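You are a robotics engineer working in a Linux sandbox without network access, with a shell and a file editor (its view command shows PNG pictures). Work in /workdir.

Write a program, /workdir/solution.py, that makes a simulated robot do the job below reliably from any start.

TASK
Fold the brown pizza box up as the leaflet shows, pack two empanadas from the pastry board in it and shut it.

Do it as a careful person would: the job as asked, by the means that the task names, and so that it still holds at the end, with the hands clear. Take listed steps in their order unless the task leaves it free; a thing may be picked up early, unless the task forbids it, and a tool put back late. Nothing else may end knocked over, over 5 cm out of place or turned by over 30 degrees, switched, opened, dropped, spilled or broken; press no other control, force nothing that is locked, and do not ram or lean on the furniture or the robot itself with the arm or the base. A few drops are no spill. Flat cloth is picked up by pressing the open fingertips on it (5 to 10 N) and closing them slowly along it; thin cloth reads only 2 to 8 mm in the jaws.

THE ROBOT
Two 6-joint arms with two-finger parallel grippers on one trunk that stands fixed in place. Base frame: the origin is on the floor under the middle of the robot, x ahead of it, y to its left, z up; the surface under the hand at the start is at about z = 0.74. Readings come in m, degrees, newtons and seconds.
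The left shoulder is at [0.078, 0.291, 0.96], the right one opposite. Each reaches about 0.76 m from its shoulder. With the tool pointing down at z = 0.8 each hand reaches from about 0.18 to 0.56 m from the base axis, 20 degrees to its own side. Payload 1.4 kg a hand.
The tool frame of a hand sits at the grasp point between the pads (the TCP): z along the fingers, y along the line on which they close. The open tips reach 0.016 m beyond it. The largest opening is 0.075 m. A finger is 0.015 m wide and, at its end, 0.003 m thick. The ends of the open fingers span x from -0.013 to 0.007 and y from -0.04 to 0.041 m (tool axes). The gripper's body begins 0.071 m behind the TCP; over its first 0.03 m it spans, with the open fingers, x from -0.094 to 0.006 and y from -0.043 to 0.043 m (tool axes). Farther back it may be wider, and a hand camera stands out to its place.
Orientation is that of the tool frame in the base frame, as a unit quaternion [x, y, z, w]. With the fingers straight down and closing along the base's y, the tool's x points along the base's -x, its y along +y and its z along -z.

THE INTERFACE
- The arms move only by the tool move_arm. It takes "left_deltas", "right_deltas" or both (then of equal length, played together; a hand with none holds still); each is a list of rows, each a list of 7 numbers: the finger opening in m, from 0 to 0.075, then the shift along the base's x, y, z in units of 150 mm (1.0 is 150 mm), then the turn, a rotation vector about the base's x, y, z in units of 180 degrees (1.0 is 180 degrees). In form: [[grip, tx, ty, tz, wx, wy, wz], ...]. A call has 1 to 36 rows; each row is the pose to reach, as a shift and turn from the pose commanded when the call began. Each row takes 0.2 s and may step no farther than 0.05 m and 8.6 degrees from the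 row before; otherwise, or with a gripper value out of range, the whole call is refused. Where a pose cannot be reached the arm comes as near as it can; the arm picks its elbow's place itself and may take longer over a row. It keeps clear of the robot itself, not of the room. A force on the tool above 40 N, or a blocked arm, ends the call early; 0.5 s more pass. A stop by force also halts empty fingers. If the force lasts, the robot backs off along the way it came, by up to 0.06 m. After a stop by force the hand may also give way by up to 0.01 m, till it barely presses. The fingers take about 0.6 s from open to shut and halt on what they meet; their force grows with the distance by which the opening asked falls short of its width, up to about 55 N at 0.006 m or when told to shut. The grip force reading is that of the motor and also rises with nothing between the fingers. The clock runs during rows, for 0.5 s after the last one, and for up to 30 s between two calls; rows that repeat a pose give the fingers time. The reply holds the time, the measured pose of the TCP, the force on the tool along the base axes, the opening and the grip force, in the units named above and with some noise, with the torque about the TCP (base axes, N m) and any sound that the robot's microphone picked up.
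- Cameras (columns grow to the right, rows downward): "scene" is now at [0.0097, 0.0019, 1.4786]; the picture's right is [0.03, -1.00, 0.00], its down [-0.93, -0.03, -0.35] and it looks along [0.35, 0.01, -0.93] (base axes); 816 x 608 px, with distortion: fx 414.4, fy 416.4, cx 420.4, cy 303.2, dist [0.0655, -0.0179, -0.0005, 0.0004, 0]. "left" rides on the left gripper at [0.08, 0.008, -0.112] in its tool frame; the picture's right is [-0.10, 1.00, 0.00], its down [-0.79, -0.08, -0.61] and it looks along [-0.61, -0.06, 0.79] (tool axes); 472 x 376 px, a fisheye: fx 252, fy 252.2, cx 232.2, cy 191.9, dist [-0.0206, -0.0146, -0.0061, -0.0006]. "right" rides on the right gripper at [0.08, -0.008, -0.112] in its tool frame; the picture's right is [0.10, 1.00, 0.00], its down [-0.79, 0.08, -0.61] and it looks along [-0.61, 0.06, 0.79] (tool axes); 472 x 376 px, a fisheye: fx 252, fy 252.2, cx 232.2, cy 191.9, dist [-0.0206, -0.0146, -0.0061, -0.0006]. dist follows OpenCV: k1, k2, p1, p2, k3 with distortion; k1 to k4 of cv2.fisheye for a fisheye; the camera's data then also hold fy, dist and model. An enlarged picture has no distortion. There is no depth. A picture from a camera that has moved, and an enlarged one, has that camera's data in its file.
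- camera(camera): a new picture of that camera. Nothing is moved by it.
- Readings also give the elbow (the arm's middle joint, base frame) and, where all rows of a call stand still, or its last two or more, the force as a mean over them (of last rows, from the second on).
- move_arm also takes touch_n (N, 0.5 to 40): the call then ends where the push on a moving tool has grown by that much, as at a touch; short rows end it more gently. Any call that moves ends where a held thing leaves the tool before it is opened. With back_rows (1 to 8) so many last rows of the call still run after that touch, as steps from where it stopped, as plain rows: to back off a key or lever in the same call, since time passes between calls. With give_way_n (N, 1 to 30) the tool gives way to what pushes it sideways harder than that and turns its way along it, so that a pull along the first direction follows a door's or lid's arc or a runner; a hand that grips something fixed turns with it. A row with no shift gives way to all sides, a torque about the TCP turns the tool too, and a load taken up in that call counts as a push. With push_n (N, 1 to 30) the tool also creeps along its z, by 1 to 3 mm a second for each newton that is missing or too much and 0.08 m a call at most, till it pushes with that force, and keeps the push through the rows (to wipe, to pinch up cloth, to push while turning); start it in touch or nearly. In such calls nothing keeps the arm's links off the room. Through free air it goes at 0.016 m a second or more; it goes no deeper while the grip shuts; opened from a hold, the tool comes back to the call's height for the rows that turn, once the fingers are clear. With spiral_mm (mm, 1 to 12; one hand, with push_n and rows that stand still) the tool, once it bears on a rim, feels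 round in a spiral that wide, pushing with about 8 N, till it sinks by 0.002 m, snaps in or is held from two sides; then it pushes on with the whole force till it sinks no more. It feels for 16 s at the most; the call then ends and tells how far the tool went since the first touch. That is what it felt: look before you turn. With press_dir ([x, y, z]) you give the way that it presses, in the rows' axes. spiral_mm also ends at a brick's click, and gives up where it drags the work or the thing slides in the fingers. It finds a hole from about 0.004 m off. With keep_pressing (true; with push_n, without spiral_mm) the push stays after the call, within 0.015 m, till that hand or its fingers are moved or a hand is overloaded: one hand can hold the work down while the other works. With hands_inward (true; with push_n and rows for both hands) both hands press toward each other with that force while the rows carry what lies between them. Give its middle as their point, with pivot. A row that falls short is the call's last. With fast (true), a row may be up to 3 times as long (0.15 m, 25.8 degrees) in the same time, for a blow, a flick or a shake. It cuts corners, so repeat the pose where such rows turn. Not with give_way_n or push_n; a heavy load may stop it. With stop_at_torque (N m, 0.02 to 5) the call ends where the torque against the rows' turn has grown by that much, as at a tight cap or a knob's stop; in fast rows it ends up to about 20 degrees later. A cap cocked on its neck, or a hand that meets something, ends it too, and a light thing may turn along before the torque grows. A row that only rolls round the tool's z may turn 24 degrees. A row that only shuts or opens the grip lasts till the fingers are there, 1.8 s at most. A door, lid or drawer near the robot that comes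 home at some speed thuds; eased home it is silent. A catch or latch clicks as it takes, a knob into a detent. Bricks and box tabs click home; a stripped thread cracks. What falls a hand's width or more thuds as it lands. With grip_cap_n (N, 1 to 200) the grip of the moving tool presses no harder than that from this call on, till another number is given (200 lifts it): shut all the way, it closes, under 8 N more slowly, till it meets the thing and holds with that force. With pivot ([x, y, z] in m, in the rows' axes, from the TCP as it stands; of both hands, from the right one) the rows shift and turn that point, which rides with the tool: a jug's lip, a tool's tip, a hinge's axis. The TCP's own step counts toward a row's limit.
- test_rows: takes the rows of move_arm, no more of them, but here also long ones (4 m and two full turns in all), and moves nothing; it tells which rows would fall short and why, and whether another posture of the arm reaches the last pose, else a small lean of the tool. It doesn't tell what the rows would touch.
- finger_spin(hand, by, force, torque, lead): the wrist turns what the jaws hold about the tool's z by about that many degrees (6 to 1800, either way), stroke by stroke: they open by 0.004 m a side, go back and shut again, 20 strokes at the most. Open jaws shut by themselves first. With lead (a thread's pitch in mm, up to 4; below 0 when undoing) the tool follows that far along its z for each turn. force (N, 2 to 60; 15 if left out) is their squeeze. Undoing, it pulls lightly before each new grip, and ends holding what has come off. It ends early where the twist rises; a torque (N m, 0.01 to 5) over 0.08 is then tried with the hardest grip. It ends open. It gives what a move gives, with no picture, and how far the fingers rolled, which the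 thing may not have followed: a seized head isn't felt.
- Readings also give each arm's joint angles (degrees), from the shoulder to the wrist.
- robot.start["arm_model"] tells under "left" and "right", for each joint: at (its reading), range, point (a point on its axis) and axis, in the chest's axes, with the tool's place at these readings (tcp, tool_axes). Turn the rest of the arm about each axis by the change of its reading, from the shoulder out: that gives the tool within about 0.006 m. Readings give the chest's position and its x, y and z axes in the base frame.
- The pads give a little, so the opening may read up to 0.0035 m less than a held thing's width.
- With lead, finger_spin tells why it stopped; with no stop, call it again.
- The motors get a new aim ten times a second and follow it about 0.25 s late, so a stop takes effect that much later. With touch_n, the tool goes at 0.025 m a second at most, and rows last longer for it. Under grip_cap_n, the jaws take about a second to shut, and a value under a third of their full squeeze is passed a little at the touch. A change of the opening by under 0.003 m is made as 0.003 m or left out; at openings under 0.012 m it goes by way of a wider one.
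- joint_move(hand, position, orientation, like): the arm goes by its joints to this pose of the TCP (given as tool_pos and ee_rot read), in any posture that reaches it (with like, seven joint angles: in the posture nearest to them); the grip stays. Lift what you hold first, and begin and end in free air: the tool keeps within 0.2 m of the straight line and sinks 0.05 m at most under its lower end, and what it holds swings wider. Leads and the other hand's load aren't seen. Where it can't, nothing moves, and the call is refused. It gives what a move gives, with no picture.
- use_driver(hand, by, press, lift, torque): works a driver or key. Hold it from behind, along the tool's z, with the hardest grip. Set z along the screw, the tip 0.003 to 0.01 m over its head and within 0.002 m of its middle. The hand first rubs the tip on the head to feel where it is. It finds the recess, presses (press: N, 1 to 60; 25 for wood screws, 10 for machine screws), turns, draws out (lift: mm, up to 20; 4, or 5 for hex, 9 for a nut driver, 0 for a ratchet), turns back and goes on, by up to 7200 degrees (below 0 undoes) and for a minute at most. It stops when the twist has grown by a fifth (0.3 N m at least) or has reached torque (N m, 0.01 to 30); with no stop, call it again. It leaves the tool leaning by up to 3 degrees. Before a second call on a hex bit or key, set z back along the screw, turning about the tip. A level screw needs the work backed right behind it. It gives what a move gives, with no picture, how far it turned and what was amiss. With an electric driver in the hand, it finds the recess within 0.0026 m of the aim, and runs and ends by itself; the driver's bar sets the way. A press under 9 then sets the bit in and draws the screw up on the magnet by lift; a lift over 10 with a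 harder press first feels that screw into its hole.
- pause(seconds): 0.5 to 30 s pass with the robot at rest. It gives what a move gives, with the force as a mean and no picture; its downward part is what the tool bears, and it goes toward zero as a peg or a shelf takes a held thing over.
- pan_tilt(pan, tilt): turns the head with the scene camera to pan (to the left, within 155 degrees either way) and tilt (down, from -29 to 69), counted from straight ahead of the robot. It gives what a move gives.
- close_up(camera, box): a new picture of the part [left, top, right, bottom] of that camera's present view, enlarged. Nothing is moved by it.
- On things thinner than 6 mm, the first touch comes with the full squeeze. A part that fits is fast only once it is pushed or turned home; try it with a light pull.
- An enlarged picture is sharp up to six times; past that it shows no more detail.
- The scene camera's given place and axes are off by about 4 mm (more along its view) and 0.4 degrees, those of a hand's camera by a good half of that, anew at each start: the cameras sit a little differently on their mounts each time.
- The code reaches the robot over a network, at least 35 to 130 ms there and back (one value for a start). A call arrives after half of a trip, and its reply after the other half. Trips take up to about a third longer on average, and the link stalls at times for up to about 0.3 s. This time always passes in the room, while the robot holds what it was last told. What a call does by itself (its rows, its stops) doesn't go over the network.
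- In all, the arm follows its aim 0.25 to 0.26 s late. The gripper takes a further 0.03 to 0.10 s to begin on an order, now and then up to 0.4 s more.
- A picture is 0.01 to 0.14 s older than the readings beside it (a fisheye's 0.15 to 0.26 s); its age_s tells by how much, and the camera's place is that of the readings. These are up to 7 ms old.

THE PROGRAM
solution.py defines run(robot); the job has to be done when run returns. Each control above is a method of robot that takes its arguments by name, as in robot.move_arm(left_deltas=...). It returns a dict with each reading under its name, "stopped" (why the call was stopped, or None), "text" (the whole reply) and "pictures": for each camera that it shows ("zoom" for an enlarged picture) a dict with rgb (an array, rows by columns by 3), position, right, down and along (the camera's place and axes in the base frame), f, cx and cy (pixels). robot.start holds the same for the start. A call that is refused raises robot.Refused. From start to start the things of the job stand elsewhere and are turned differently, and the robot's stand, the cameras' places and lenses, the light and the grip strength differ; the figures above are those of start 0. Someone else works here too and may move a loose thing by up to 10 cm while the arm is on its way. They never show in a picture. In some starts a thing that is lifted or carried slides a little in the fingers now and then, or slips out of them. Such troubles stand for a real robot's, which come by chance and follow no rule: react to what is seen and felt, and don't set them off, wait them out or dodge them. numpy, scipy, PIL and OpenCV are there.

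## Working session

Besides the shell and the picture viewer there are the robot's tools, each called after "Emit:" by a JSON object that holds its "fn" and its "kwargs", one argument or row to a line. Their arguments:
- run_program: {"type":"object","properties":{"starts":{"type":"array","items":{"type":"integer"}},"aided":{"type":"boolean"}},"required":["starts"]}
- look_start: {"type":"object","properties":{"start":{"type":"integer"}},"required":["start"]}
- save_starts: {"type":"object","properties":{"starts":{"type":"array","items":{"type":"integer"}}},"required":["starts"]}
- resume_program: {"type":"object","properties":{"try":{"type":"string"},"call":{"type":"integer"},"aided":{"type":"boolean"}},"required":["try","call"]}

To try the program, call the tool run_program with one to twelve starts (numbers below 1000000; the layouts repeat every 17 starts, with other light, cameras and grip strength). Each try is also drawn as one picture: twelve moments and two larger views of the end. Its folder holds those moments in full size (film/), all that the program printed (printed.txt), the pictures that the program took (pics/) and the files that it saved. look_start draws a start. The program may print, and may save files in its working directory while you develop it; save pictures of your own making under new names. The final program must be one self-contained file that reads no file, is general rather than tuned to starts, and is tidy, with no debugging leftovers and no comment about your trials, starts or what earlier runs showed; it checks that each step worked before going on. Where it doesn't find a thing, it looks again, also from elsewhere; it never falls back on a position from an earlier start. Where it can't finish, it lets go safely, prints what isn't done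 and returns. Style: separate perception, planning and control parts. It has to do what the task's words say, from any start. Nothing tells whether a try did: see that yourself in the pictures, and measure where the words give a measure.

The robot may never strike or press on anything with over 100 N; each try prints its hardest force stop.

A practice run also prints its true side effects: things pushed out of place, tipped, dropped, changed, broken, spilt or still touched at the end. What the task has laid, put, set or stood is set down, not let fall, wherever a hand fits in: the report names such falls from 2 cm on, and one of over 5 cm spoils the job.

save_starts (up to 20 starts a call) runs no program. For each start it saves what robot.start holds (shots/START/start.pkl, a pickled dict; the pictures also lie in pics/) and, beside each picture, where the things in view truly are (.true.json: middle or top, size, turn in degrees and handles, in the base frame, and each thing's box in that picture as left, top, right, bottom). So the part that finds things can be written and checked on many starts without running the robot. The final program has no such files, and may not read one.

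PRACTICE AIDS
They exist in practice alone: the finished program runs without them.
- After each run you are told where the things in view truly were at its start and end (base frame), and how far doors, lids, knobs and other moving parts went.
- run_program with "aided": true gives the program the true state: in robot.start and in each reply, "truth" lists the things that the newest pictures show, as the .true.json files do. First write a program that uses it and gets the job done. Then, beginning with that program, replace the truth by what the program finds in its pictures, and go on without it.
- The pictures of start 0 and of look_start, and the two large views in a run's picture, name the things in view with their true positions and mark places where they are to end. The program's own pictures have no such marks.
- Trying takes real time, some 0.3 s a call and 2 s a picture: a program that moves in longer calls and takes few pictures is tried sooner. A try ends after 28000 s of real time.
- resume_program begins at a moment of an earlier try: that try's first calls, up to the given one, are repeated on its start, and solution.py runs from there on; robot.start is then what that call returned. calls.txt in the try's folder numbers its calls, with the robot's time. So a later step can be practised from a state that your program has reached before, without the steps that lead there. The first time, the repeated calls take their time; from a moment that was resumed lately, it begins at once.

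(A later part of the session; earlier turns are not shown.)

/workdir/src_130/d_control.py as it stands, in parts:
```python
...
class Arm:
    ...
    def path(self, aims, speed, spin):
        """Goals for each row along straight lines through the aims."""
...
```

```bash
cd /workdir && ls runs/131_start227/pics | grep png | tr '\n' ' ' | sed 's/.png//g'; echo; cat /tmp/sh.py; cat dev/build.py | head -60
```

```text
000_left 000_right 000_scene 006_scene 007_zoom 008_zoom 009_scene 016_zoom 029_zoom 030_scene 037_zoom 050_zoom 051_scene 057_left 062_left 068_left 071_left 077_left 082_left 088_left 092_zoom 095_left 1004_right 1009_left 1032_zoom 1035_right 103_left 1049_right 1064_zoom 1065_scene 1068_right 1083_right 1098_zoom 1099_scene 1102_right 1153_zoom 116_right 122_right 127_right 133_right 136_right 139_right 145_right 150_zoom 154_right 162_right 172_left 195_zoom 199_left 217_zoom 221_right 226_left 272_zoom 273_zoom 274_scene 278_left 289_zoom 290_scene 293_left 313_zoom 316_left 322_right 356_zoom 357_scene 360_left 365_right 407_zoom 410_right 415_left 435_zoom 438_left 444_right 461_zoom 465_right 470_left 490_zoom 491_zoom 492_scene 495_left 507_zoom 508_scene 511_right 516_left 534_zoom 535_scene 538_right 543_left 558_zoom 559_scene 562_right 567_left 582_zoom 583_scene 586_right 591_left 609_zoom 610_zoom 611_scene 614_left 625_zoom 626_scene 629_right 634_left 645_zoom 648_left 653_right 665_zoom 668_right 687_zoom 691_left 696_right 748_zoom 751_left 770_zoom 773_left 793_zoom 796_left 818_zoom 821_left 840_zoom 841_zoom 842_scene 845_right 856_zoom 857_scene 860_left 879_zoom 882_left 900_zoom 903_left 922_zoom 925_left 945_zoom 950_left 953_left 970_zoom 973_left 976_left 996_zoom 999_left 
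import sys,glob,os
from PIL import Image, ImageDraw
import numpy as np
run,kind,lo,hi,cols,W=sys.argv[1],sys.argv[2],int(sys.argv[3]),int(sys.argv[4]),int(sys.argv[5]),int(sys.argv[6])
fs=sorted((f for k in kind.split(',') for f in glob.glob(f'/workdir/runs/{run}/pics/*_{k}.png') if lo<=int(os.path.basename(f).split('_')[0])<=hi),key=lambda f:int(os.path.basename(f).split('_')[0]))
H=int(W*0.78); S=Image.new('RGB',(W*cols,H*((len(fs)+cols-1)//cols)))
for i,f in enumerate(fs):
    a=np.array(Image.open(f).convert('RGB')).astype(float); g=min(2.5,max(1,235/np.percentile(a,99))); a=(255*np.clip(a*g/255,0,1)**0.85).astype('u1')
    im=Image.fromarray(a); k=min(W/im.width,H/im.height); im=im.resize((int(im.width*k),int(im.height*k)),Image.LANCZOS)
    ImageDraw.Draw(im).text((3,3),os.path.basename(f),fill='yellow'); S.paste(im,(i%cols*W,i//cols*H))
S.save('/workdir/pics/s.png'); print(len(fs),S.size)
import sys,re,ast
parts='a_base b_perception d_eyes c_kinematics f_planning d_control e_strokes g_job'.split()
src=''.join(open(f'/workdir/src/{p}.py').read() for p in parts)
def dev(options):
    return src+f'\nDEV_OPTIONS = {options!r}\n'+open('/workdir/dev/hooks.py').read()
def final():
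    lines=[l for l in src.split('\n') if not re.search(r'\bnote(_\w+)?\(',l)]
    out='\n'.join(lines)
    out=re.sub(r'except Setback as setback:(?!\n.*setback)','except Setback:',out)
    ast.parse(out); assert 'dev_' not in out
    return out
if __name__=='__main__':
    if sys.argv[1:2]==['final']: text=final()
    else:
        o={}
        for a in sys.argv[1:]:
            k,v=a.split('=',1); o[k]={'1':True,'0':False}.get(v,v)
        text=dev(o)
    ast.parse(text); open('/workdir/solution.py','w').write(text); print('built',text.count('\n'),'lines')
```

```bash
cd /workdir && cat src/d_control.py
```

```text
# ---------------------------------------------------------------------------------------
# Control: soft arms that follow aims
# ---------------------------------------------------------------------------------------

SHUT = -1.0         # as an opening: squeeze
NO_WRENCH = np.zeros(6)
NO_CAP = 200
LASTING_FORCE = 30      # if it reads more for a while, the robot may ease off by itself


@dataclass
class Aim:
    """A pose for a hand, the force and torque it is to exert there, and the rows it may take."""

    tcp: np.ndarray
    axes: np.ndarray
    opening: float = 0.0
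    wrench: np.ndarray = field(default_factory=NO_WRENCH.copy)
    rows: int = 0           # 0: as many as the distance needs
    box: Box = None         # the box's state at that moment, where it differs from the stroke's start


def easing(rows):
    """Shares of a way, one for each row, that end gently."""
    return np.r_[np.arange(1, rows), rows - np.array([0.45, 0.12, 0])] / rows


class Arm:
    """Knows where a hand really is, and commands beyond an aim by what the joints will lag.

    `goal` is the wanted (joint angles, opening, wrench); `sense` is the way each joint last turned.
    """

    STIFFNESS = 1000.0 * np.array([80, 80, 80, 10, 10, 10])     # N mm for each radian
    FRICTION = np.radians([0.42, 0, 0, 0.6, 0.9, 0.95])
    FRICTION_BY_LOAD = np.radians([0, 0.17, 0.19, 0.5, 0.5, 0])
    SAG = np.radians([0, 0.1, 0.15, 0.1, 0, 0])
    FLEX = np.radians([0.055, 0.055, 0.055, 0.13, 0.13, 0.13])  # for each N m
    PLAY = np.radians([0.2, 0.22, 0.17, 0.2, 0.2, 0.5])
    PLAY_TORQUE = np.array([0.5, 0.7, 0.7, 0.2, 0.2, 0.1])

    def __init__(self, hand, start):
        self.hand = hand
        self.motor_chain = Chain(start, hand)       # as the robot reads itself
        self.chain = copy.copy(self.motor_chain)    # as calibrated
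        self.offsets, self.mount = np.zeros(6), np.zeros(6)
        self.sense, self.learned_friction = np.zeros(6), np.zeros((2, 6))
        self.read(start)
        self.accept_pose(min(self.opening, WIDEST))

    def read(self, reply):
        self.read_tcp = 1000 * np.array(reply[self.hand + "_tool_pos"])
        self.read_axes = Rotation.from_quat(reply[self.hand + "_ee_rot"]).as_matrix()
        self.read_joints = self.motor_chain.joints(self.read_tcp, self.read_axes)
        self.opening = 1000 * reply[self.hand + "_opening"]
        self.force = norm(reply[self.hand + "_contact_force"])

    def accept_pose(self, opening):
        self.commanded = (self.read_tcp, self.read_axes, opening)
        q = self.read_joints + self.offsets
        self.goal = (q + self.give(q, NO_WRENCH), opening, NO_WRENCH)

    def give(self, q, wrench):
        """How far flex and the gears' play take the joints beyond what their motors read."""
        linkage = self.chain.linkage(q)
        torques = 1.05 * linkage.loads() - linkage.torques(wrench) / 1000
        return self.FLEX * torques + self.PLAY * np.tanh(torques / self.PLAY_TORQUE - 1.5 * self.sense)

    @property
    def joints(self):
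        q = self.read_joints + self.offsets
        return q + self.give(q, self.goal[2])

    @property
    def pose(self):
        return self.chain.linkage(self.joints)

    @property
    def aim(self):
        linkage = self.chain.linkage(self.goal[0])
        return Aim(linkage.tcp, linkage.axes, *self.goal[1:])

    @property
    def shape(self):
        return Shape(self.pose, self.opening)

    def slack(self, q):
        """How many degrees the joints are from their limits; the nearly straight elbow counts for less."""
        room = (self.chain.limits + self.offsets[:, None] - q[:, None]) * (-1, 1)
        room[2, 0] /= 3.5
        return np.degrees(room.min())

    def allows(self, q, margin):
        return self.slack(q) > margin

    def headroom(self, wanted):
        """How much of that height the hand can rise straight up from its aim."""
        aim = self.aim
        while wanted > 0 and not self.allows(self.chain.joints(aim.tcp + wanted * Z, aim.axes), 2):
            wanted -= 5
        return max(wanted, 0)

    def pushing(self, q, wrench):
        """The joint angles to command so that the hand, held back at q, exerts the wrench."""
        return q + self.chain.linkage(q).torques(wrench) / self.STIFFNESS if wrench.any() else q

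    def shapes(self, q, opening, wrench=NO_WRENCH):
        """The arm as it really is, and as the robot takes it to be when it checks a command against itself."""
        return (Shape(self.chain.linkage(q), opening),
                Shape(self.motor_chain.linkage(self.pushing(q, wrench) - self.offsets), opening))

    def camera_motion(self):
        """The rigid motion from where the robot reads the hand's camera to where it really is."""
        pose = self.pose
        rotation = pose.axes @ from_rotvec(self.mount[3:]) @ self.read_axes.T
        return rotation, pose.tcp + pose.axes @ self.mount[:3] - rotation @ self.read_tcp

    def calibrate(self, sightings, touches):
        """Fits the joints' offsets, the arm's foot and the camera's mount; False if the data disagree.

        A sighting is (joint angles, TCP, axes) as the camera tells them; a touch is (joint angles, height).
        """
        spread = np.r_[[0.04] * 6, [2.5] * 3, [0.004] * 3, 6, 6, 3]

        def misfits(x):
            found = []
            for q, tcp, axes in sightings:
                pose = self.motor_chain.linkage(q + x[:6])
                found += [tcp - pose.tcp - pose.axes @ x[6:9] - x[12:],
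                          170 * to_rotvec(axes @ (pose.axes @ from_rotvec(x[9:12])).T)]
            for q, height in touches:
                pose = self.motor_chain.linkage(q + x[:6])
                found.append([2 * (height - (pose.tcp + pose.axes @ TIP)[2] - x[14])])
            return np.concatenate(found)

        x = least_squares(lambda x: np.r_[misfits(x), 0.7 * x / spread], np.zeros(15), x_scale=spread,
                          loss="soft_l1", f_scale=2).x
        errors = np.linalg.norm(misfits(x)[:6 * len(sightings)].reshape(-1, 6), axis=1)
        note(self.hand, "offsets", np.degrees(x[:6]), "mount", x[6:9], "foot", x[12:], "misfits", errors, misfits(x)[6 * len(sightings):] / 2)
        if errors.max() > 9:
            del sightings[errors.argmax()]
            return len(sightings) >= 4 and self.calibrate(sightings, touches)
        self.goal = (self.goal[0] + x[:6] - self.offsets, *self.goal[1:])
        self.offsets, self.mount, self.chain.base = x[:6], x[6:12], self.motor_chain.base + x[12:]
        return True

    def path(self, aims, speed, spin):
        """Goals for each row along straight lines through the aims."""
        goals, a, margin = [], self.aim, min(1.5, self.slack(self.goal[0]) - 0.3)
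        for b in aims:
            rotation = to_rotvec(b.axes @ a.axes.T)
            length, angle = norm(b.tcp - a.tcp), np.degrees(norm(rotation))
            rows = b.rows or max(1, int(np.ceil(5 * max(length / speed, angle / spin) - 1e-6)))
            gentle = b is aims[-1] and not b.rows and max(length / 8, angle / 1.7) > rows
            for t in easing(rows) if gentle else np.arange(1, rows + 1) / rows:
                q = self.chain.joints(a.tcp + t * (b.tcp - a.tcp), from_rotvec(t * rotation) @ a.axes)
                if not self.allows(q, margin):
                    raise NoWay(f"the {self.hand} hand cannot reach")
                opening = b.opening if SHUT in (a.opening, b.opening) else a.opening + t * (b.opening - a.opening)
                goals.append((q, opening, a.wrench + t * (b.wrench - a.wrench)))
            a = b
        return goals

    def command(self, goal):
        """Makes this the goal; returns the (TCP, axes, opening) to ask of the robot for it."""
        q, opening, wrench = goal
        self.sense = np.clip(self.sense + (q - self.goal[0]) / np.radians(0.05), -1, 1)
        self.goal = goal
        friction = (self.FRICTION + self.FRICTION_BY_LOAD * np.abs(self.chain.linkage(q).loads())
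                    + np.where(self.sense > 0, *self.learned_friction))
        q = self.pushing(q, wrench) - self.offsets - self.give(q, wrench) - self.SAG + friction * self.sense
        q[3:] = np.clip(q[3:], *(self.motor_chain.limits[3:] + [0.005, -0.005]).T)
        asked = self.motor_chain.linkage(q)
        return asked.tcp, asked.axes, float(np.clip(opening, 0, WIDEST))

    def learn(self):
        """Corrects the friction terms by what the free hand falls short; False if it is on its aim."""
        pose, aim = self.pose, self.aim
        if norm(pose.tcp - aim.tcp) < 1.2 and norm(to_rotvec(pose.axes @ aim.axes.T)) < 0.012:
            return False
        for j, error in enumerate(self.goal[0] - self.joints):
            least = np.radians((0.08, 0.08, 0.1, 0.15, 0.15, 0.3)[j])
            if abs(error) > least:
                if abs(self.sense[j]) == 1:
                    terms = self.learned_friction[int(self.sense[j] < 0)]
                    terms[j] = np.clip(terms[j] + 0.8 * error * self.sense[j], -0.012, 0.02)
                if error * self.sense[j] > 0 or abs(error) > 2 * least:
                    self.sense[j] = np.sign(error)
        return True


class Bot:
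    """Both arms, and the line to the robot."""

    def __init__(self, robot):
        self.robot = robot
        self.arms = {hand: Arm(hand, robot.start) for hand in HANDS}
        self.clicks = 0
        self.astray = set()     # the hands whose command is only roughly known

    def call(self, name, **arguments):
        try:
            reply = getattr(self.robot, name)(**arguments)
        except self.robot.Refused as refusal:
            raise NoWay(f"{name} was refused: {refusal}") from refusal
        if "left_tool_pos" in reply:
            for arm in self.arms.values():
                arm.read(reply)
        self.clicks += sum(line.count("click") for line in reply["text"].splitlines() if line.startswith("heard"))
        return reply

    def move(self, aims, speed=150, spin=25, cap=None):
        """Takes each hand through its aims. False if something slipped from the fingers on the way."""
        return self.play({hand: self.arms[hand].path(aims[hand], speed, spin) for hand in aims}, cap)

    def play(self, paths, cap=None):
        before = {hand: (arm.goal, arm.sense) for hand, arm in self.arms.items()}
        commands, short = self._commands(paths), False
        for first in range(0, len(next(iter(commands.values()))), 36):
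            batch = {hand: poses[first:first + 36] for hand, poses in commands.items()}
            arguments = {f"{hand}_deltas": self._rows(hand, poses) for hand, poses in batch.items()}
            try:
                verdict = self.call("test_rows", **arguments)["text"]
                if "short" in verdict:
                    raise NoWay(verdict)
                reply = self.call("move_arm", **arguments, **({"grip_cap_n": cap} if cap else {}))
            except NoWay:
                for hand in paths:
                    arm = self.arms[hand]
                    arm.goal, arm.sense = before[hand] if first == 0 else ((arm.joints, *arm.goal[1:]), arm.sense)
                raise
            if reply["stopped"]:
                return self._stopped(reply["stopped"], paths)
            short |= "short" in reply["text"]
            for hand, poses in batch.items():
                self.arms[hand].commanded = poses[-1]
        self._check_presses(paths)
        if short:
            self.astray.update(paths)
            raise NoWay("a hand fell short")
        return True

    def settle(self, hand, rounds=3):
        arm = self.arms[hand]
        for _ in range(rounds):
            if arm.learn():
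                self.play({hand: [arm.goal] * 2})

    def pin_down(self, hand):
        """Gives a hand in free air its command outright, if that is in doubt."""
        arm = self.arms[hand]
        tcp, axes, _ = arm.commanded
        if hand in self.astray or norm(arm.pose.tcp - arm.aim.tcp) > 18:
            note("PIN", hand, arm.pose.tcp - arm.aim.tcp)
            with suppress(NoWay):
                self.call("joint_move", hand=hand, position=(tcp / 1000).tolist(),
                          orientation=Rotation.from_matrix(axes).as_quat().tolist())
                self.astray.discard(hand)

    def _commands(self, paths):
        """The poses to ask for, as many for each hand, in steps that the robot accepts."""
        commands = {hand: [self.arms[hand].commanded] for hand in paths}
        for row in range(max(map(len, paths.values()))):
            steps = {hand: (commands[hand][-1], self.arms[hand].command(path[min(row, len(path) - 1)]))
                     for hand, path in paths.items()}
            turns = {hand: to_rotvec(b[1] @ a[1].T) for hand, (a, b) in steps.items()}
            parts = 1 + int(max(max(norm(b[0] - a[0]) / 48, np.degrees(norm(turns[hand])) / 8.3)
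                                for hand, (a, b) in steps.items()))
            for hand, (a, b) in steps.items():
                commands[hand] += [(a[0] + t * (b[0] - a[0]), from_rotvec(t * turns[hand]) @ a[1], b[2])
                                   for t in np.arange(1, parts + 1) / parts]
        return {hand: poses[1:] for hand, poses in commands.items()}

    def _rows(self, hand, poses):
        tcp, axes, _ = self.arms[hand].commanded
        return [[opening / 1000, *((p - tcp) / 150).tolist(), *(to_rotvec(r @ axes.T) / np.pi).tolist()]
                for p, r, opening in poses]

    def _check_presses(self, hands):
        hard = [hand for hand in hands if self.arms[hand].force > LASTING_FORCE + 1]
        if hard:
            note("hard", [self.arms[hand].force for hand in hard])
            self.call("pause", seconds=0.5)
            eased = [hand for hand in hard if self.arms[hand].force < LASTING_FORCE / 2]
            if eased:
                self._restart(eased)
                raise Setback("the robot eased a press off")

    def _stopped(self, reason, paths):
        note("STOP", reason)
        pressing = {hand: [arm.goal] * 3 for hand, arm in self.arms.items() if hand not in paths and arm.goal[2].any()}
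        slipped = "held thing" in reason
        self._restart(HANDS, slipped)
        if not slipped:
            raise Setback(reason)
        if pressing:
            self.play(pressing)
        return False

    def _restart(self, hands, slipped=False):
        """The robot has made these hands' measured poses their commands."""
        for hand in hands:
            arm = self.arms[hand]
            wanted, opening = arm.goal[1], np.clip(arm.opening, 0, WIDEST)
            arm.accept_pose(opening if slipped else SHUT if wanted == SHUT else max(wanted, opening))
            self.astray.add(hand)
```

```bash
cd /workdir && for s in 227 225 223 231; do echo "== $s"; grep -E "joint_move|pause" runs/131_start$s/calls.txt | tr '\n' ';'; echo; done; cat > /tmp/cl.py <<'E'
import sys,glob,os
run,lo,hi=sys.argv[1],int(sys.argv[2]),int(sys.argv[3])
L=[l.split() for l in open(f'/workdir/runs/{run}/calls.txt')]
pics=sorted((os.path.basename(f)[:-4] for f in glob.glob(f'/workdir/runs/{run}/pics/*.png') if not os.path.basename(f).startswith('000')),key=lambda s:int(s.split('_')[0]))
k=0;t0=0;out=[]
for n,t,_,name in L:
    n=int(n);t=float(t);tag=name
    if name in('camera','close_up'): tag='['+pics[k]+']';k+=1
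    if lo<=n<=hi and name!='test_rows': out.append(f"{n}:{'m' if name=='move_arm' else tag}{t-t0:.1f}")
    t0=t
print(' '.join(out))
E
python3 /tmp/cl.py 131_start227 200 720
```

```text
== 227
484 606.4 s joint_move;489 613.9 s joint_move;508 638.9 s joint_move;513 646.3 s joint_move;532 673.2 s joint_move;537 680.4 s joint_move;
== 225
217 252.4 s joint_move;220 257.3 s joint_move;242 281.4 s joint_move;245 286.8 s joint_move;
== 223
157 220.9 s joint_move;160 225.3 s joint_move;612 777.7 s joint_move;615 782.9 s joint_move;
== 231
785 1049.1 s pause;836 1118.5 s joint_move;839 1124.0 s joint_move;857 1142.3 s pause;
201:m1.7 203:m2.4 205:m1.6 207:m1.4 209:m1.2 211:m1.2 213:m1.1 215:m1.1 217:m1.3 219:m1.2 221:m1.8 223:m1.2 225:m1.2 227:m1.2 229:m1.2 231:m1.2 233:m2.5 235:m2.1 237:m3.6 239:m3.3 241:m4.8 242:[272_zoom]0.0 243:[273_zoom]0.6 244:[274_scene]0.2 246:m3.9 247:[278_left]0.1 249:m1.6 251:m3.8 253:m1.2 255:m2.7 257:m3.6 258:[289_zoom]0.0 259:[290_scene]0.2 261:m3.5 262:[293_left]0.1 264:m1.6 266:m1.0 268:m1.0 270:m2.2 272:m1.3 274:m6.7 276:m2.5 278:m2.8 280:m3.3 281:[313_zoom]0.1 283:m3.5 284:[316_left]0.1 286:m2.1 288:m4.2 289:[322_right]0.0 291:m1.5 293:m0.9 295:m2.4 297:m1.3 299:m1.6 301:m1.3 303:m1.2 305:m1.2 307:m1.3 309:m1.2 311:m1.2 313:m1.1 315:m1.9 317:m4.5 319:m2.6 321:m3.6 322:[356_zoom]0.0 323:[357_scene]0.6 325:m3.4 326:[360_left]0.0 328:m2.1 330:m4.2 331:[365_right]0.0 333:m1.3 335:m0.9 337:m2.6 339:m1.0 341:m1.2 343:m1.1 345:m1.1 347:m1.1 349:m1.7 351:m1.1 353:m1.1 355:m1.2 357:m1.2 359:m1.2 361:m2.4 364:m2.1 366:m4.1 368:m2.5 370:m3.6 371:[407_zoom]0.0 373:m4.4 374:[410_right]0.0 376:m2.7 378:m5.4 379:[415_left]0.0 381:m1.5 383:m0.9 385:m3.0 387:m2.2 389:m3.2 391:m1.4 393:m5.2 395:m3.1 397:m4.4 398:[435_zoom]0.0 400:m3.2 401:[438_left]0.0 403:m2.2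 405:m4.9 406:[444_right]0.1 408:m1.6 410:m3.0 412:m2.1 414:m3.1 416:m1.3 418:m4.9 420:m2.3 422:m3.2 423:[461_zoom]0.0 425:m4.3 426:[465_right]0.1 428:m2.8 430:m5.3 431:[470_left]0.1 433:m1.6 435:m1.0 437:m3.0 439:m2.2 441:m3.3 443:m1.4 445:m5.3 447:m3.1 449:m4.4 450:[490_zoom]0.0 451:[491_zoom]0.7 452:[492_scene]0.2 454:m3.3 455:[495_left]0.1 457:m1.6 459:m3.6 461:m3.2 463:m2.5 465:m4.4 466:[507_zoom]0.0 467:[508_scene]0.2 469:m5.3 470:[511_right]0.1 472:m3.0 474:m4.0 475:[516_left]0.1 477:m1.6 479:m1.0 481:m1.1 483:m1.7 484:joint_move0.8 486:m4.0 488:m2.6 489:joint_move0.8 491:m5.1 492:[534_zoom]0.1 493:[535_scene]0.5 495:m5.4 496:[538_right]0.1 498:m2.8 500:m4.0 501:[543_left]0.0 503:m1.5 505:m1.2 507:m1.9 508:joint_move0.8 510:m4.0 512:m2.6 513:joint_move0.7 515:m5.1 516:[558_zoom]0.1 517:[559_scene]0.5 519:m5.3 520:[562_right]0.1 522:m2.8 524:m4.0 525:[567_left]0.1 527:m1.5 529:m2.8 531:m2.1 532:joint_move0.8 534:m3.7 536:m2.6 537:joint_move0.7 539:m5.4 540:[582_zoom]0.0 541:[583_scene]0.6 543:m5.2 544:[586_right]0.0 546:m2.6 548:m3.7 549:[591_left]0.1 551:m1.6 553:m3.0 555:m2.1 557:m3.1 559:m1.4 561:m3.6 563:m2.9 565:m5.2 566:[609_zoom]0.1 567:[610_zoom]0.5 568:[611_scene]0.2 570:m4.3 571:[614_left]0.1 573:m1.6 575:m3.7 577:m2.5 579:m3.0 581:m3.5 582:[625_zoom]0.1 583:[626_scene]0.1 585:m4.2 586:[629_right]0.0 588:m2.2 590:m3.5 591:[634_left]0.2 593:m2.4 595:m2.7 597:m3.6 599:m2.6 601:m4.1 602:[645_zoom]0.1 604:m3.0 605:[648_left]0.1 607:m2.2 609:m4.5 610:[653_right]0.1 612:m2.2 614:m2.6 616:m4.6 618:m2.6 620:m2.9 621:[665_zoom]0.1 623:m3.8 624:[668_right]0.1 626:m1.6 628:m1.2 630:m2.3 632:m1.3 634:m6.7 636:m1.8 638:m2.8 640:m1.8 642:m3.9 643:[687_zoom]0.1 645:m3.0 646:[691_left]0.0 648:m2.1 650:m3.6 651:[696_right]0.0 653:m1.6 655:m1.0 657:m2.4 659:m1.8 661:m1.4 663:m1.8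 665:m1.1 667:m1.1 669:m1.1 671:m1.1 673:m1.1 675:m1.1 677:m1.3 679:m1.7 681:m2.2 683:m1.1 685:m1.7 687:m1.7 689:m1.2 691:m1.3 693:m2.3 695:m2.1 697:m4.4 699:m2.3 701:m2.9 702:[748_zoom]0.1 704:m4.6 705:[751_left]0.0 707:m1.6 709:m1.0 711:m1.0 713:m2.2 715:m1.4 717:m6.8 719:m2.3
```

```bash
cd /workdir && cat src/g_job.py
```

```text
# ---------------------------------------------------------------------------------------
# The job
# ---------------------------------------------------------------------------------------

class Step:
    """A part of the job: when it is done, which strokes may do it, and what they should leave.

    `teams` gives alternatives; each is a list of strokes for the working hand, and maybe one for the other.
    """

    tries, needed = 6, True
    result = {}         # the creases as the step should leave them
    watch = {}          # the creases to measure after each attempt, with their least and most angle
    stages = ({},)      # the states in which it calls for different strokes
    headroom = 80       # how high a hand has to rise to be clear of the box

    def __init__(self):
        self.upset = None       # what broke the last attempt off
        self.chosen = ()        # its strokes
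        self.carried = []       # the kinds of stroke that were carried through since the last setback
        self.failed = []        # the stances of attempts that came to nothing

    def outcomes(self, box):
        return [Outcome({}, self.watch), Outcome(self.result, self.watch)]

    def weigh(self, strokes):
        for stroke in strokes:
            stroke.cost += self.failed.count(stroke.stance)
        return strokes

    def choose(self, job):
        return job.planner.choose([list(map(self.weigh, team)) for team in self.teams(job.box)])

    def perform(self, job, stroke, holder=None):
        if holder:
            job.bring(holder)
            holder.run(job.bot)
        job.bring(stroke)
        stroke.run(job.bot)
        self.review(job, stroke)

    def review(self, job, stroke):
        job.park(stroke.hand, box=job.box.folded(self.result))
        job.look(self.outcomes(job.box))

    def progress(self, box):
        return sum(box.angles[name] for name in self.watch)

    def lies_too_flat(self, angle, least, ample):
        """Whether an edge needs a first lift before fingers can get under it; after a miss it is lifted amply."""
        missed = self.upset or self.carried[-1:] not in ([], [FirstLift])
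        return angle < (ample if missed else least) and self.carried[-2:] != [FirstLift] * 2


def pinches(kind, box, panel, asides, hands=HANDS, leans=(0, 10, -8, 20)):
    along_u = PANELS[panel].outward[0] == 0
    cameras = {"left": (180,) if along_u else (90, 270), "right": (180,) if along_u else (270, 90)}
    return [([kind(hand, box, camera, lean, cost + i / 4 + (hand != hands[0]) / 2, panel=panel, aside=aside)
              for hand in hands for i, aside in enumerate(asides)
              for camera, lean, cost in level_stances(cameras[hand], leans)],)]


class RaiseSide(Step):
    tries = 16

    def __init__(self, side):
        super().__init__()
        self.what, self.sign, self.panel = f"raise the {side} side", SIDES[side], side + " side"
        ears = [f"{side} {end} ear" for end in ("front", "back")]
        self.result = {self.panel: 86, **dict.fromkeys(ears, -20)}
        self.watch = {self.panel: (0, 95), **dict.fromkeys(ears, (-50, 0))}
        self.stages = ({self.panel: 0}, {self.panel: 12})

    def done(self, job):
        return job.box.angles[self.panel] >= (84 if self.carried.count(Sweep) < 2 else 79)

    def teams(self, box):
        if self.lies_too_flat(box.angles[self.panel], 5, 20):
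            return pinches(FirstLift, box, self.panel, (0, 20, -20))
        teams = []
        for hand, way, cameras in (("left", 1, (90, 270, 135, 225, 180)), ("right", -1, (270, 90, 225, 135, 180))):
            sweeps = [Sweep(hand, box, camera, lean, cost + i / 2 + (way < 0) / 2, panel=self.panel, aside=way * aside)
                      for i, aside in enumerate((10, 40))
                      for camera, lean, cost in stances(cameras if self.sign > 0 else cameras[:2],
                                                        (0, 6 * self.sign), (0, 15 * way, 30 * way))]
            spots = [(-u * self.sign, -way * v) for v in (15, 40) for u in (0, 20, 35)]
            teams.append((sweeps, holders(other(hand), box, spots, 22)))
        return teams


class FoldEar(Step):
    def __init__(self, side, end):
        super().__init__()
        self.what, self.side, self.end = f"fold the {side} {end} ear in", side, end
        self.ear = f"{side} {end} ear"
        self.result, self.watch = {self.ear: 87}, {self.ear: (-50, 100), side + " side": (55, 95)}

    def done(self, job):
        return job.box.angles[self.ear] >= 72

    def teams(self, box):
        way, teams = 1 if self.end == "back" else -1, []
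        bearings = ((180 + 90 * way, 0), (180 + 70 * way, 0), (180 + 55 * way, 0), (180, 55), (180 - 20 * way, 50))
        for hand, outward in (("left", 1), ("right", -1)):
            folds = [EarFold(hand, box, camera, lean, cost + i / 4 + (outward != way), side=self.side, end=self.end,
                             swivel=swivel) for i, (bearing, swivel) in enumerate(bearings)
                     for camera, lean, cost in stances((bearing,), (0, -9, 6), np.array([0, 12, 22, -8]) * outward)]
            spots = self.far_spots() if outward == way else [(-u * SIDES[self.side], 100 * way) for u in (45, 62)]
            teams.append((folds, holders(other(hand), box, spots, 20)))
        return teams

    def far_spots(self):
        """Where the box can be held down at its other end."""
        return [(0, -95 if self.end == "back" else 95)]


class StraightenSide(Step):
    tries, needed = 2, False

    def __init__(self, side):
        super().__init__()
        self.what, self.sign, self.panel = f"straighten the {side} side", SIDES[side], side + " side"
        self.result, self.watch, self.stages = {self.panel: 86}, {self.panel: (55, 95)}, ({self.panel: 72},)

    def done(self, job):
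        return job.box.angles[self.panel] >= 82

    def teams(self, box):
        return [([Straighten(hand, box, *stance, panel=self.panel, aside=35 * way)
                  for stance in stances(cameras, (14 * self.sign, 5 * self.sign), (0, 15 * way, 30 * way))],
                 holders(other(hand), box, [(0, -95 * way)], 20))
                for hand, way, cameras in (("right", -1, (270, 125, 235, 180)), ("left", 1, (90, 235, 125, 180)))]


class CloseFront(Step):
    what, tries, headroom = "fold the front wall over and click its tabs in", 18, 110
    result = {"front wall": 89.5, "wall top": 87, "inner wall": 92.5, "near side": 89.5, "far side": 89.5,
              "near front ear": 88, "far front ear": 88}
    watch = {"front wall": (0, 95), "wall top": (0, 100), "inner wall": (0, 115)}
    stages = ({}, {"inner wall": 10})

    def done(self, job):
        """Without a click, the wall has to stay doubled and upright after it has been pressed home twice."""
        wall = job.box.angles["front wall"]
        seated = job.bot.clicks > 0 or (self.carried.count(FrontWall) >= 2 and wall > 85)
        return seated and wall > 80 and self.progress(job.box) > 245

    def choose(self, job):
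        """How far a wall that stands up is curled shows only from behind it."""
        wall = job.box.angles["front wall"]
        if self.progress(job.box) > 40 and wall < 80:
            job.park()
            if job.peer("left", 90, (0, 20, 90), (0, 10)):
                ranges = {**self.watch, "front wall": (max(wall - 8, 0), wall + 8)}
                job.box = job.glance("left", [Outcome({}, ranges)])
        return super().choose(job)

    def teams(self, box):
        if self.lies_too_flat(self.progress(box), 4.5, 15):
            return pinches(FirstLift, box, "inner wall", (0, -15), ("right",), (20, 27, 10, 0))
        rolls = [FrontWall("right", box, *stance) for stance in level_stances((180,), (12, 0, 25))]
        return [(rolls, holders("left", box, [(0, 50), (0, 35), (0, 95)], 22))]


class SquareEar(FoldEar):
    """A back ear that stands out over the back wall would wedge it; once its side is fast, it folds further."""

    tries, needed, stages = 2, False, ()

    def __init__(self, side):
        super().__init__(side, "back")
        self.what, self.watch = f"square the {self.ear}", {self.ear: (30, 100)}

    def done(self, job):
        return job.box.angles[self.ear] >= 85

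    def far_spots(self):
        return [(-u * SIDES[self.side], v) for u, v in ((25, -35), (40, -45), (10, -20))]


class BendWing(Step):
    tries, enough, asides = 20, 84, (10, 20)

    def __init__(self, panel):
        super().__init__()
        self.what, self.panel = f"bend the lid's {panel} up", panel
        self.result, self.watch = {panel: self.enough + 6}, {panel: (0, 100)}
        self.stages = ({panel: 0}, {panel: 25})

    def done(self, job):
        return job.box.angles[self.panel] >= self.enough

    def teams(self, box):
        return pinches(FirstLift if box.angles[self.panel] < 13 else Curl, box, self.panel, self.asides)

    def review(self, job, stroke):
        """Seen from the head, the far wing looks flatter than it is."""
        super().review(job, stroke)
        if self.panel == "far wing" and job.box.angles[self.panel] < 25:
            job.box = job.box.folded({self.panel: 1.25 * job.box.angles[self.panel]})


class BendFlap(BendWing):
    """The flap is left springy: pressing on the front wall from inside, it is what keeps the lid shut."""

    enough, asides = 41, (0, -15)

    def outcomes(self, box):
        """One stroke bends the flap only so far."""
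        angle = box.angles["flap"]
        likely = np.clip(1.5 * angle + 4, 18, 90)
        ranges = {"flap": (max(angle - 8, 0), likely + 6)}
        return [Outcome({}, ranges), Outcome({"flap": likely}, ranges)]

    def measure(self, job):
        """Seen from the head, the flap looks alike at two angles; seen from its outer side, it does not."""
        if any(job.peer("left", 160, (0, v, 85), (0, 15)) for v in (300, 265, 230)):
            outcomes = [Outcome({"flap": a}, {"flap": (max(a - 12, 0), a + 12)}) for a in range(0, 81, 20)]
            job.box = job.box.folded({"flap": job.glance("left", outcomes).angles["flap"]})

    def choose(self, job):
        if self.upset:
            with suppress(Setback):
                self.measure(job)
        return super().choose(job)

    def review(self, job, stroke):
        super().review(job, stroke)
        self.measure(job)


class CreaseBackWall(Step):
    what, headroom = "crease the back wall", 190
    result, watch = {"back wall": 34}, {"back wall": (0, 70), "lid": (0, 50)}

    def done(self, job):
        return job.box.angles["back wall"] >= 20

    def teams(self, box):
        lifts = [RaiseLid("left", box, camera, lean, cost + (side == "far"), side=side) for side, sign in SIDES.items()
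                 for camera, lean, cost in stances((90,), (-1.5 * sign,), (0, 7))]
        holds = [Hold("right", box, *stance, spot=spot, force=15) for spot in ((0, -18), (18, -15))
                 for stance in stances((180, 215), (0, -15), (-25, -35))]
        return [(lifts, holds)]


class Pack(Step):
    """The first empanada goes to the box's far half, and the second one beside it."""

    what, tries = "pack two empanadas", 14
    GRASPS = tuple(itertools.product((24, 14, 32, 4), (0, -6, 6)))
    loose, inside = (), ()      # the empanadas that are still to be moved, and those in the box with their u

    def done(self, job):
        return sum(bool(np.all(np.abs(job.box.local([*e.middle, 0])[:2]) < (58, 30))) for e in job.empanadas) >= 2

    def teams(self, box, grasps=((24, 0), (32, 0))):
        def places(empanada):
            u = -32 if any(u > 0 for e, u in self.inside if e is not empanada) else 32
            return [Place("right", box, camera, grasp, i / 2 + abs(grasp[0] - 24) / 15 + abs(grasp[1]) / 5, spot=(u, 5))
                    for i, camera in enumerate((270, 90)) for grasp in grasps]

        fetches = [Fetch("right", box, camera, place.grasp, empanada=e, place=place,
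                         cost=place.cost + 7 * i + abs(wrap(box.yaw + place.camera - camera)) / 150)
                   for i, e in enumerate(self.loose) for camera in (e.yaw + 180, e.yaw) for place in places(e)]
        return [(fetches or places(None),)]

    def choose(self, job):
        """An empanada that lies in the box but in the way of a second one is put right first."""
        box = job.box
        if len(job.empanadas) < 2:
            job.search_empanadas()
        self.inside = [(e, box.local([*e.middle, 0])[0]) for e in job.empanadas if box.holds(e.middle)]
        settled = [e for e, u in self.inside if 18 < abs(u) < 58 and abs(box.local([*e.middle, 0])[1]) < 30
                   and abs(wrap(2 * (e.yaw - box.yaw - 90))) < 40]
        shoulder = job.bot.arms["right"].chain.base[:2]
        self.loose = sorted((e for e in job.empanadas if e not in settled),
                            key=lambda e: (not box.holds(e.middle), norm(e.middle - shoulder)))
        if not self.loose:
            raise Setback("no empanada is seen")
        return self.plan(job)

    def plan(self, job, camera=None):
        """A fetch, preferably with the camera at about that bearing; else a stroke that brings an empanada nearer."""
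        (fetches,), = self.teams(job.box, self.GRASPS)
        for fetch in fetches:
            fetch.cost += 1.5 * (camera is not None and abs(wrap(fetch.camera - camera)) > 45)
        return (job.planner.choose([(self.weigh(fetches),)])
                or job.planner.choose([(self.weigh(self.rakes(job, self.loose[0])),)]))

    @staticmethod
    def rakes(job, empanada):
        toward, table = job.bot.arms["right"].chain.base[:2] - empanada.middle, job.planner.surroundings
        ways = [way for way in (70, 50, 30) if norm(toward) > 430 + way
                and (way == 30 or table.on_board(empanada.middle + (way + 30) * toward / norm(toward)))]
        return [Rake("right", job.box, np.degrees(atan2(toward[1], toward[0])), (lean, 0), i + lean / 10,
                     empanada=empanada, way=way) for i, way in enumerate(ways) for lean in (18, 26, 33, 39, 45)]

    def approach(self, job, fetch):
        """Brings the hand over the empanada, and plans anew by what its camera sees there till two looks agree."""
        self.loose = [empanada] = [fetch.empanada]
        for _ in range(3):
            job.travel("right", fetch.hover())
            seen, camera = job.eyes.empanada_under("right", empanada), fetch.camera
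            agrees = norm(seen.middle - empanada.middle) <= 26 and abs(wrap(2 * (seen.yaw - empanada.yaw))) <= 56
            empanada.middle, empanada.yaw = seen.middle, seen.yaw
            if agrees and isinstance(fetch, Rake):
                return fetch
            strokes = self.plan(job, camera)
            if not strokes:
                break
            self.chosen = (fetch,) = strokes
            note("strokes", strokes)
            if agrees and fetch.place and abs(wrap(fetch.camera - camera)) <= 45:
                return fetch
        raise Setback("the empanada cannot be taken as it lies")

    def perform(self, job, fetch):
        fetch = self.approach(job, fetch)
        try:
            fetch.run(job.bot)
            if fetch.place:
                fetch.place.box = job.glance("right", loaded=True)
                fetch.place.run(job.bot)
        except Setback:
            if fetch.holds(job.bot):
                fetch.put_back(job.bot)
            raise
        job.park("right")
        job.look(whole=True)


class ShutLid(Step):
    what, tries, headroom = "shut the lid", 6, 210
    result, watch = {"back wall": 89, "lid": 91, "flap": 87}, {"back wall": (15, 93), "lid": (0, 95)}

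    def outcomes(self, box):
        """The lid is open as it was, sprung back, lying on its flap, or shut."""
        wide = {"back wall": (15, 65), "lid": (0, 95)}
        return [Outcome({"flap": 50}, wide), Outcome({"back wall": 50, "lid": 45, "flap": 50}, wide),
                Outcome({"back wall": 85, "lid": 70, "flap": 50}, {"back wall": (65, 93), "lid": (55, 95)}),
                Outcome(self.result, {"back wall": (85, 93), "lid": (88, 95)}, credit=1000)]

    def done(self, job):
        return job.box.angles["back wall"] > 82 and job.box.swing > 176

    def teams(self, box):
        return [([LidPush("left", box, *stance) for stance in stances((180, 150, 210), (0, -12, 12), (32, 24, 40))],
                 [Tuck("right", box, *stance) for stance in stances((180,), (0, -12, -24), (-15, -21))])]

    def choose(self, job):
        if isinstance(self.upset, WingCaught):
            for side, sign in SIDES.items():
                self.bend_in(job, side, sign)
        return super().choose(job)

    def bend_in(self, job, side, sign):
        nips = [SetWing("left", job.box, *stance, side=side) for stance in stances((90,), (-8 * sign,), (0, -10, 10))]
        for nip in job.planner.choose([(nips,)]) or ():
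            job.bring(nip)
            nip.run(job.bot)
            job.park(height=self.headroom)
            job.look(self.outcomes(job.box))

    def perform(self, job, push, tuck):
        job.bring(tuck)
        tuck.run(job.bot)
        job.bring(push, tuck.box)
        push.run(job.bot, tuck)
        self.review(job, tuck)


def make_steps():
    return [RaiseSide("far"), RaiseSide("near"),
            *(FoldEar(side, end) for side in ("near", "far") for end in ("back", "front")),
            StraightenSide("far"), StraightenSide("near"), CloseFront(),
            SquareEar("far"), SquareEar("near"), BendWing("far wing"), BendWing("near wing"), BendFlap("flap"),
            CreaseBackWall(), Pack(), ShutLid()]


class Job:
    TABLE = 740.0
    BLANK = Box((*np.mean(WORKSPACE, 0), TABLE), 0)         # the shape to search for
    GAZES = ((15, 62), (40, 55), (-20, 55), (10, 45))       # pan and tilt
    VIEWS = ((90, (-60, 90, 72), (0, 0)), (90, (110, 40, 72), (0, 10)), (130, (20, -60, 72), (0, 25)),
             (180, (-30, -90, 72), (-10, 0)), (170, (0, 20, 90), (-25, 0)), (180, (-20, 150, 120), (5, 20)),
             (245, (60, 110, 72), (0, 0)))                  # the left hand's bearing, place and lean

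    def __init__(self, robot):
        self.bot = Bot(robot)
        self.eyes, self.planner = Eyes(self.bot), Planner(self.bot.arms)
        self.box, self.empanadas = self.BLANK, []
        self.sightings = {hand: ([], []) for hand in HANDS}
        self.steps = make_steps()

    def prepare(self):
        self.persist("find the box", self.survey)
        for _ in range(4):
            if self.persist("move the box within reach", self.relocate):
                break
        for hand in HANDS:
            self.persist("calibrate an arm", lambda: self.calibrate(hand))

    def work(self):
        while self.steps:
            self.achieve(self.steps[0])
            self.steps.pop(0)

    def persist(self, what, action, tries=4):
        for _ in range(tries):
            try:
                return action()
            except Setback as setback:
                note("SETBACK", what, setback)
                self.recover(Step(), setback)
        raise GiveUp(f"could not {what}")

    def achieve(self, step):
        for _ in range(step.tries):
            if step.done(self):
                break
            note_step(self, step)
            before = step.progress(self.box)
            try:
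                step.perform(self, *self.strokes_for(step))
                step.upset, step.carried = None, [*step.carried, type(step.chosen[0])]
                self.planner.wary = False
            except Setback as setback:
                note("SETBACK", step.what, setback)
                step.upset, step.carried = setback, []
                self.recover(step, setback)
            if step.upset or (step.watch and step.progress(self.box) < before + 3):
                step.failed += [stroke.stance for stroke in step.chosen]
        if step.needed and not step.done(self):
            raise GiveUp(f"could not {step.what}")
        self.box = self.box.folded({name: angle for name, angle in step.result.items() if name not in step.watch})

    def strokes_for(self, step):
        for _ in range(3):
            step.chosen = step.choose(self) or ()
            if step.chosen:
                note("strokes", step.chosen)
                self.park(other(step.chosen[-1].hand), only=True)
                return step.chosen
            self.park()
            self.look(whole=True)
            self.relocate()
        raise Setback("the hands cannot reach")

    # Seeing

    def survey(self):
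        self.park()
        for pan, tilt in self.GAZES:
            self.bot.call("pan_tilt", pan=pan, tilt=tilt)
            box = self.eyes.find_blank(self.BLANK)
            if box:
                self.box = box
                return self.look(whole=True)
        raise Setback("the blank is not seen")

    def look(self, outcomes=UNCHANGED, whole=False):
        self.box = self.eyes.box_from_above(self.box, outcomes)
        note_look(self, "look", self.box, outcomes[0].ranges)
        if whole:
            self.empanadas, self.planner.surroundings = self.eyes.table(self.box)

    def glance(self, hand, outcomes=UNCHANGED, loaded=False):
        box = self.eyes.box_from_hand(hand, self.box, outcomes, loaded)
        note_look(self, "glance " + hand, box, outcomes[0].ranges)
        return box

    def peer(self, hand, bearing, place, lean):
        """Holds the hand's camera about so over the box, if it can; for the right hand all is mirrored."""
        way, (u, v, z), swings = 1 if hand == "left" else -1, place, np.array([0, -15, 15])
        cameras = [180 + way * (bearing + more - 180) for more in (0, 20, -20)]
        views = [Peer(hand, self.box, camera, leans, cost + i / 2, place=(u + more, way * v, z))
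                 for i, more in enumerate((0, -50, 50))
                 for camera, leans, cost in stances(cameras, lean[0] + swings, way * (lean[1] - swings))]
        chosen = self.planner.choose([(views,)], spare=1)
        with suppress(NoWay):
            if chosen:
                self.travel(hand, chosen[0].hover())
                self.bot.settle(hand, 1)
                return True
        return False

    def search_empanadas(self):
        """Looks over the table with each hand's camera for what the head's camera does not show."""
        for hand, y in (("right", -200), ("right", -20), ("left", 150)):
            if len(self.empanadas) < 2:
                self.park(other(hand), only=True)
                self.travel(hand, Aim(np.array([400, y, 1010.0]), DOWN))
                seen = self.eyes.empanadas(self.eyes.hand(hand), self.box, self.planner.surroundings)
                self.empanadas += [e for e in seen
                                   if all(norm(e.middle - known.middle) > 40 for known in self.empanadas)]

    def calibrate(self, hand):
        """Finds where the hand really is from its camera's views of the flat blank, and from a touch."""
        arm, (sightings, touches) = self.bot.arms[hand], self.sightings[hand]
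        way = 1 if hand == "left" else -1
        fresh = [sighting for view in self.VIEWS if self.peer(hand, *view)
                 for sighting in self.eyes.sight_hand(hand, self.box)]
        self.park(hand)
        before = self.box
        self.look()
        if norm(self.box.place - before.place) > 3:
            raise Setback("the blank has moved")
        sightings += fresh
        if len(sightings) < 4 or not arm.calibrate(sightings, touches):
            raise Setback("too few views of the blank agree")
        for spots in ([(-60, 60 * way), (0, 60 * way)], [(90, 0), (50, 20 * way)]):
            chosen = self.planner.choose([(holders(hand, self.box, spots, 6),)])
            if chosen:
                self.bring(chosen[0])
                chosen[0].run(self.bot)
                touches.append((arm.joints - arm.offsets, self.TABLE + CARD - 0.3))
                arm.calibrate(sightings, touches)
                self.lift(hand, Step.headroom)
        self.park(hand)

    # Moving

    def travel(self, hand, aim, box=None):
        self.bot.play({hand: self.planner.route(hand, aim, box or self.box)}, NO_CAP)

    def bring(self, stroke, box=None):
        """Takes the hand to the stroke's start, and sets the stroke by that box or by what the hand's camera sees."""
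        self.travel(stroke.hand, stroke.hover())
        self.bot.pin_down(stroke.hand)
        stroke.box = box or self.glance(stroke.hand)

    def lift(self, hand, height):
        """Lets go, takes the load off the hand and raises it straight up, as far as it can go of that way."""
        arm = self.bot.arms[hand]
        aim, up = arm.aim, arm.headroom(self.TABLE + height - arm.shape.hand[:, 2].min())
        opening = np.clip(arm.opening + 10, 36, WIDEST) if aim.opening == SHUT else aim.opening
        if up > 12 or aim.wrench.any() or aim.opening == SHUT:
            outward = Y if hand == "left" else -Y
            for aside in (0 * Y, 30 * outward, 30 * X, 70 * outward, 50 * (outward - X)):
                with suppress(NoWay):
                    self.bot.move({hand: [Aim(aim.tcp + aside / 5, aim.axes, opening, rows=3),
                                          Aim(aim.tcp + aside + up * Z, aim.axes, opening)]}, speed=120)
                    return
            raise NoWay(f"the {hand} hand cannot rise")

    def park(self, first="left", only=False, height=Step.headroom, box=None):
        hands = (first,) if only else (first, other(first))
        for hand in hands:
            arm, place = self.bot.arms[hand], np.array(self.planner.PARK[hand], float)
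            if norm(arm.aim.tcp - place) > 40:
                self.lift(hand, height)
                self.bot.pin_down(hand)
                self.travel(hand, Aim(place, DOWN, arm.aim.opening), box)
        for hand in hands:
            self.bot.pin_down(hand)

    def relocate(self):
        """Moves the box to where the coming steps can be done; False if it ends well off that place."""
        needs, angles = [], {}
        for step in self.steps:
            needs += [(step.teams, {**angles, **stage}) for stage in (step.stages if needs else ({}, *step.stages[1:]))]
            angles = {**angles, **step.result}
        strokes = self.planner.relocation(self.box, needs)
        if not strokes:
            raise Setback("no place for the box")
        start, goal = self.box, strokes[0].way[-1]
        if len(strokes) == 1:
            self.bring(strokes[0])
        else:
            for drag in strokes:
                self.travel(drag.hand, drag.hover())
            self.look()
            if start.way_to(self.box) > 20:
                raise Setback("the box has moved")
        strokes[0].run(self.bot, *strokes[1:])
        self.box, self.planner.wary = goal, False
        self.park()
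        self.look(whole=True)
        return self.box.way_to(goal) < 20

    def recover(self, step, setback):
        """Gets the hands clear, and looks what has become of things."""
        self.planner.wary = isinstance(setback, NoWay)
        working = step.chosen[0].hand if step.chosen else "left"
        for height, first in itertools.product((step.headroom, Step.headroom), (working, other(working))):
            with suppress(Setback):
                self.park(first, height=height)
                return self.look(step.outcomes(self.box), whole=True) if self.eyes.table_edges else None
            note("SETBACK in recovery", _S.get("last"))
        raise GiveUp("could not get the hands clear and see the box again")

    def let_go(self):
        for hand in HANDS:
            with suppress(Setback):
                self.lift(hand, Step.headroom)


def run(robot):
    job = Job(robot)
    try:
        job.prepare()
        job.work()
    except Exception as reason:     # whatever has stopped the job, the hands must not be left pressing or gripping
        job.let_go()
        print(f"Gave up: {reason}. Not done: {'; '.join(step.what for step in job.steps)}.")
```

```bash
cd /workdir && python3 /tmp/sh.py 131_start227 zoom,left 485 612 4 400
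```

```text
13 (1600, 1248)
```

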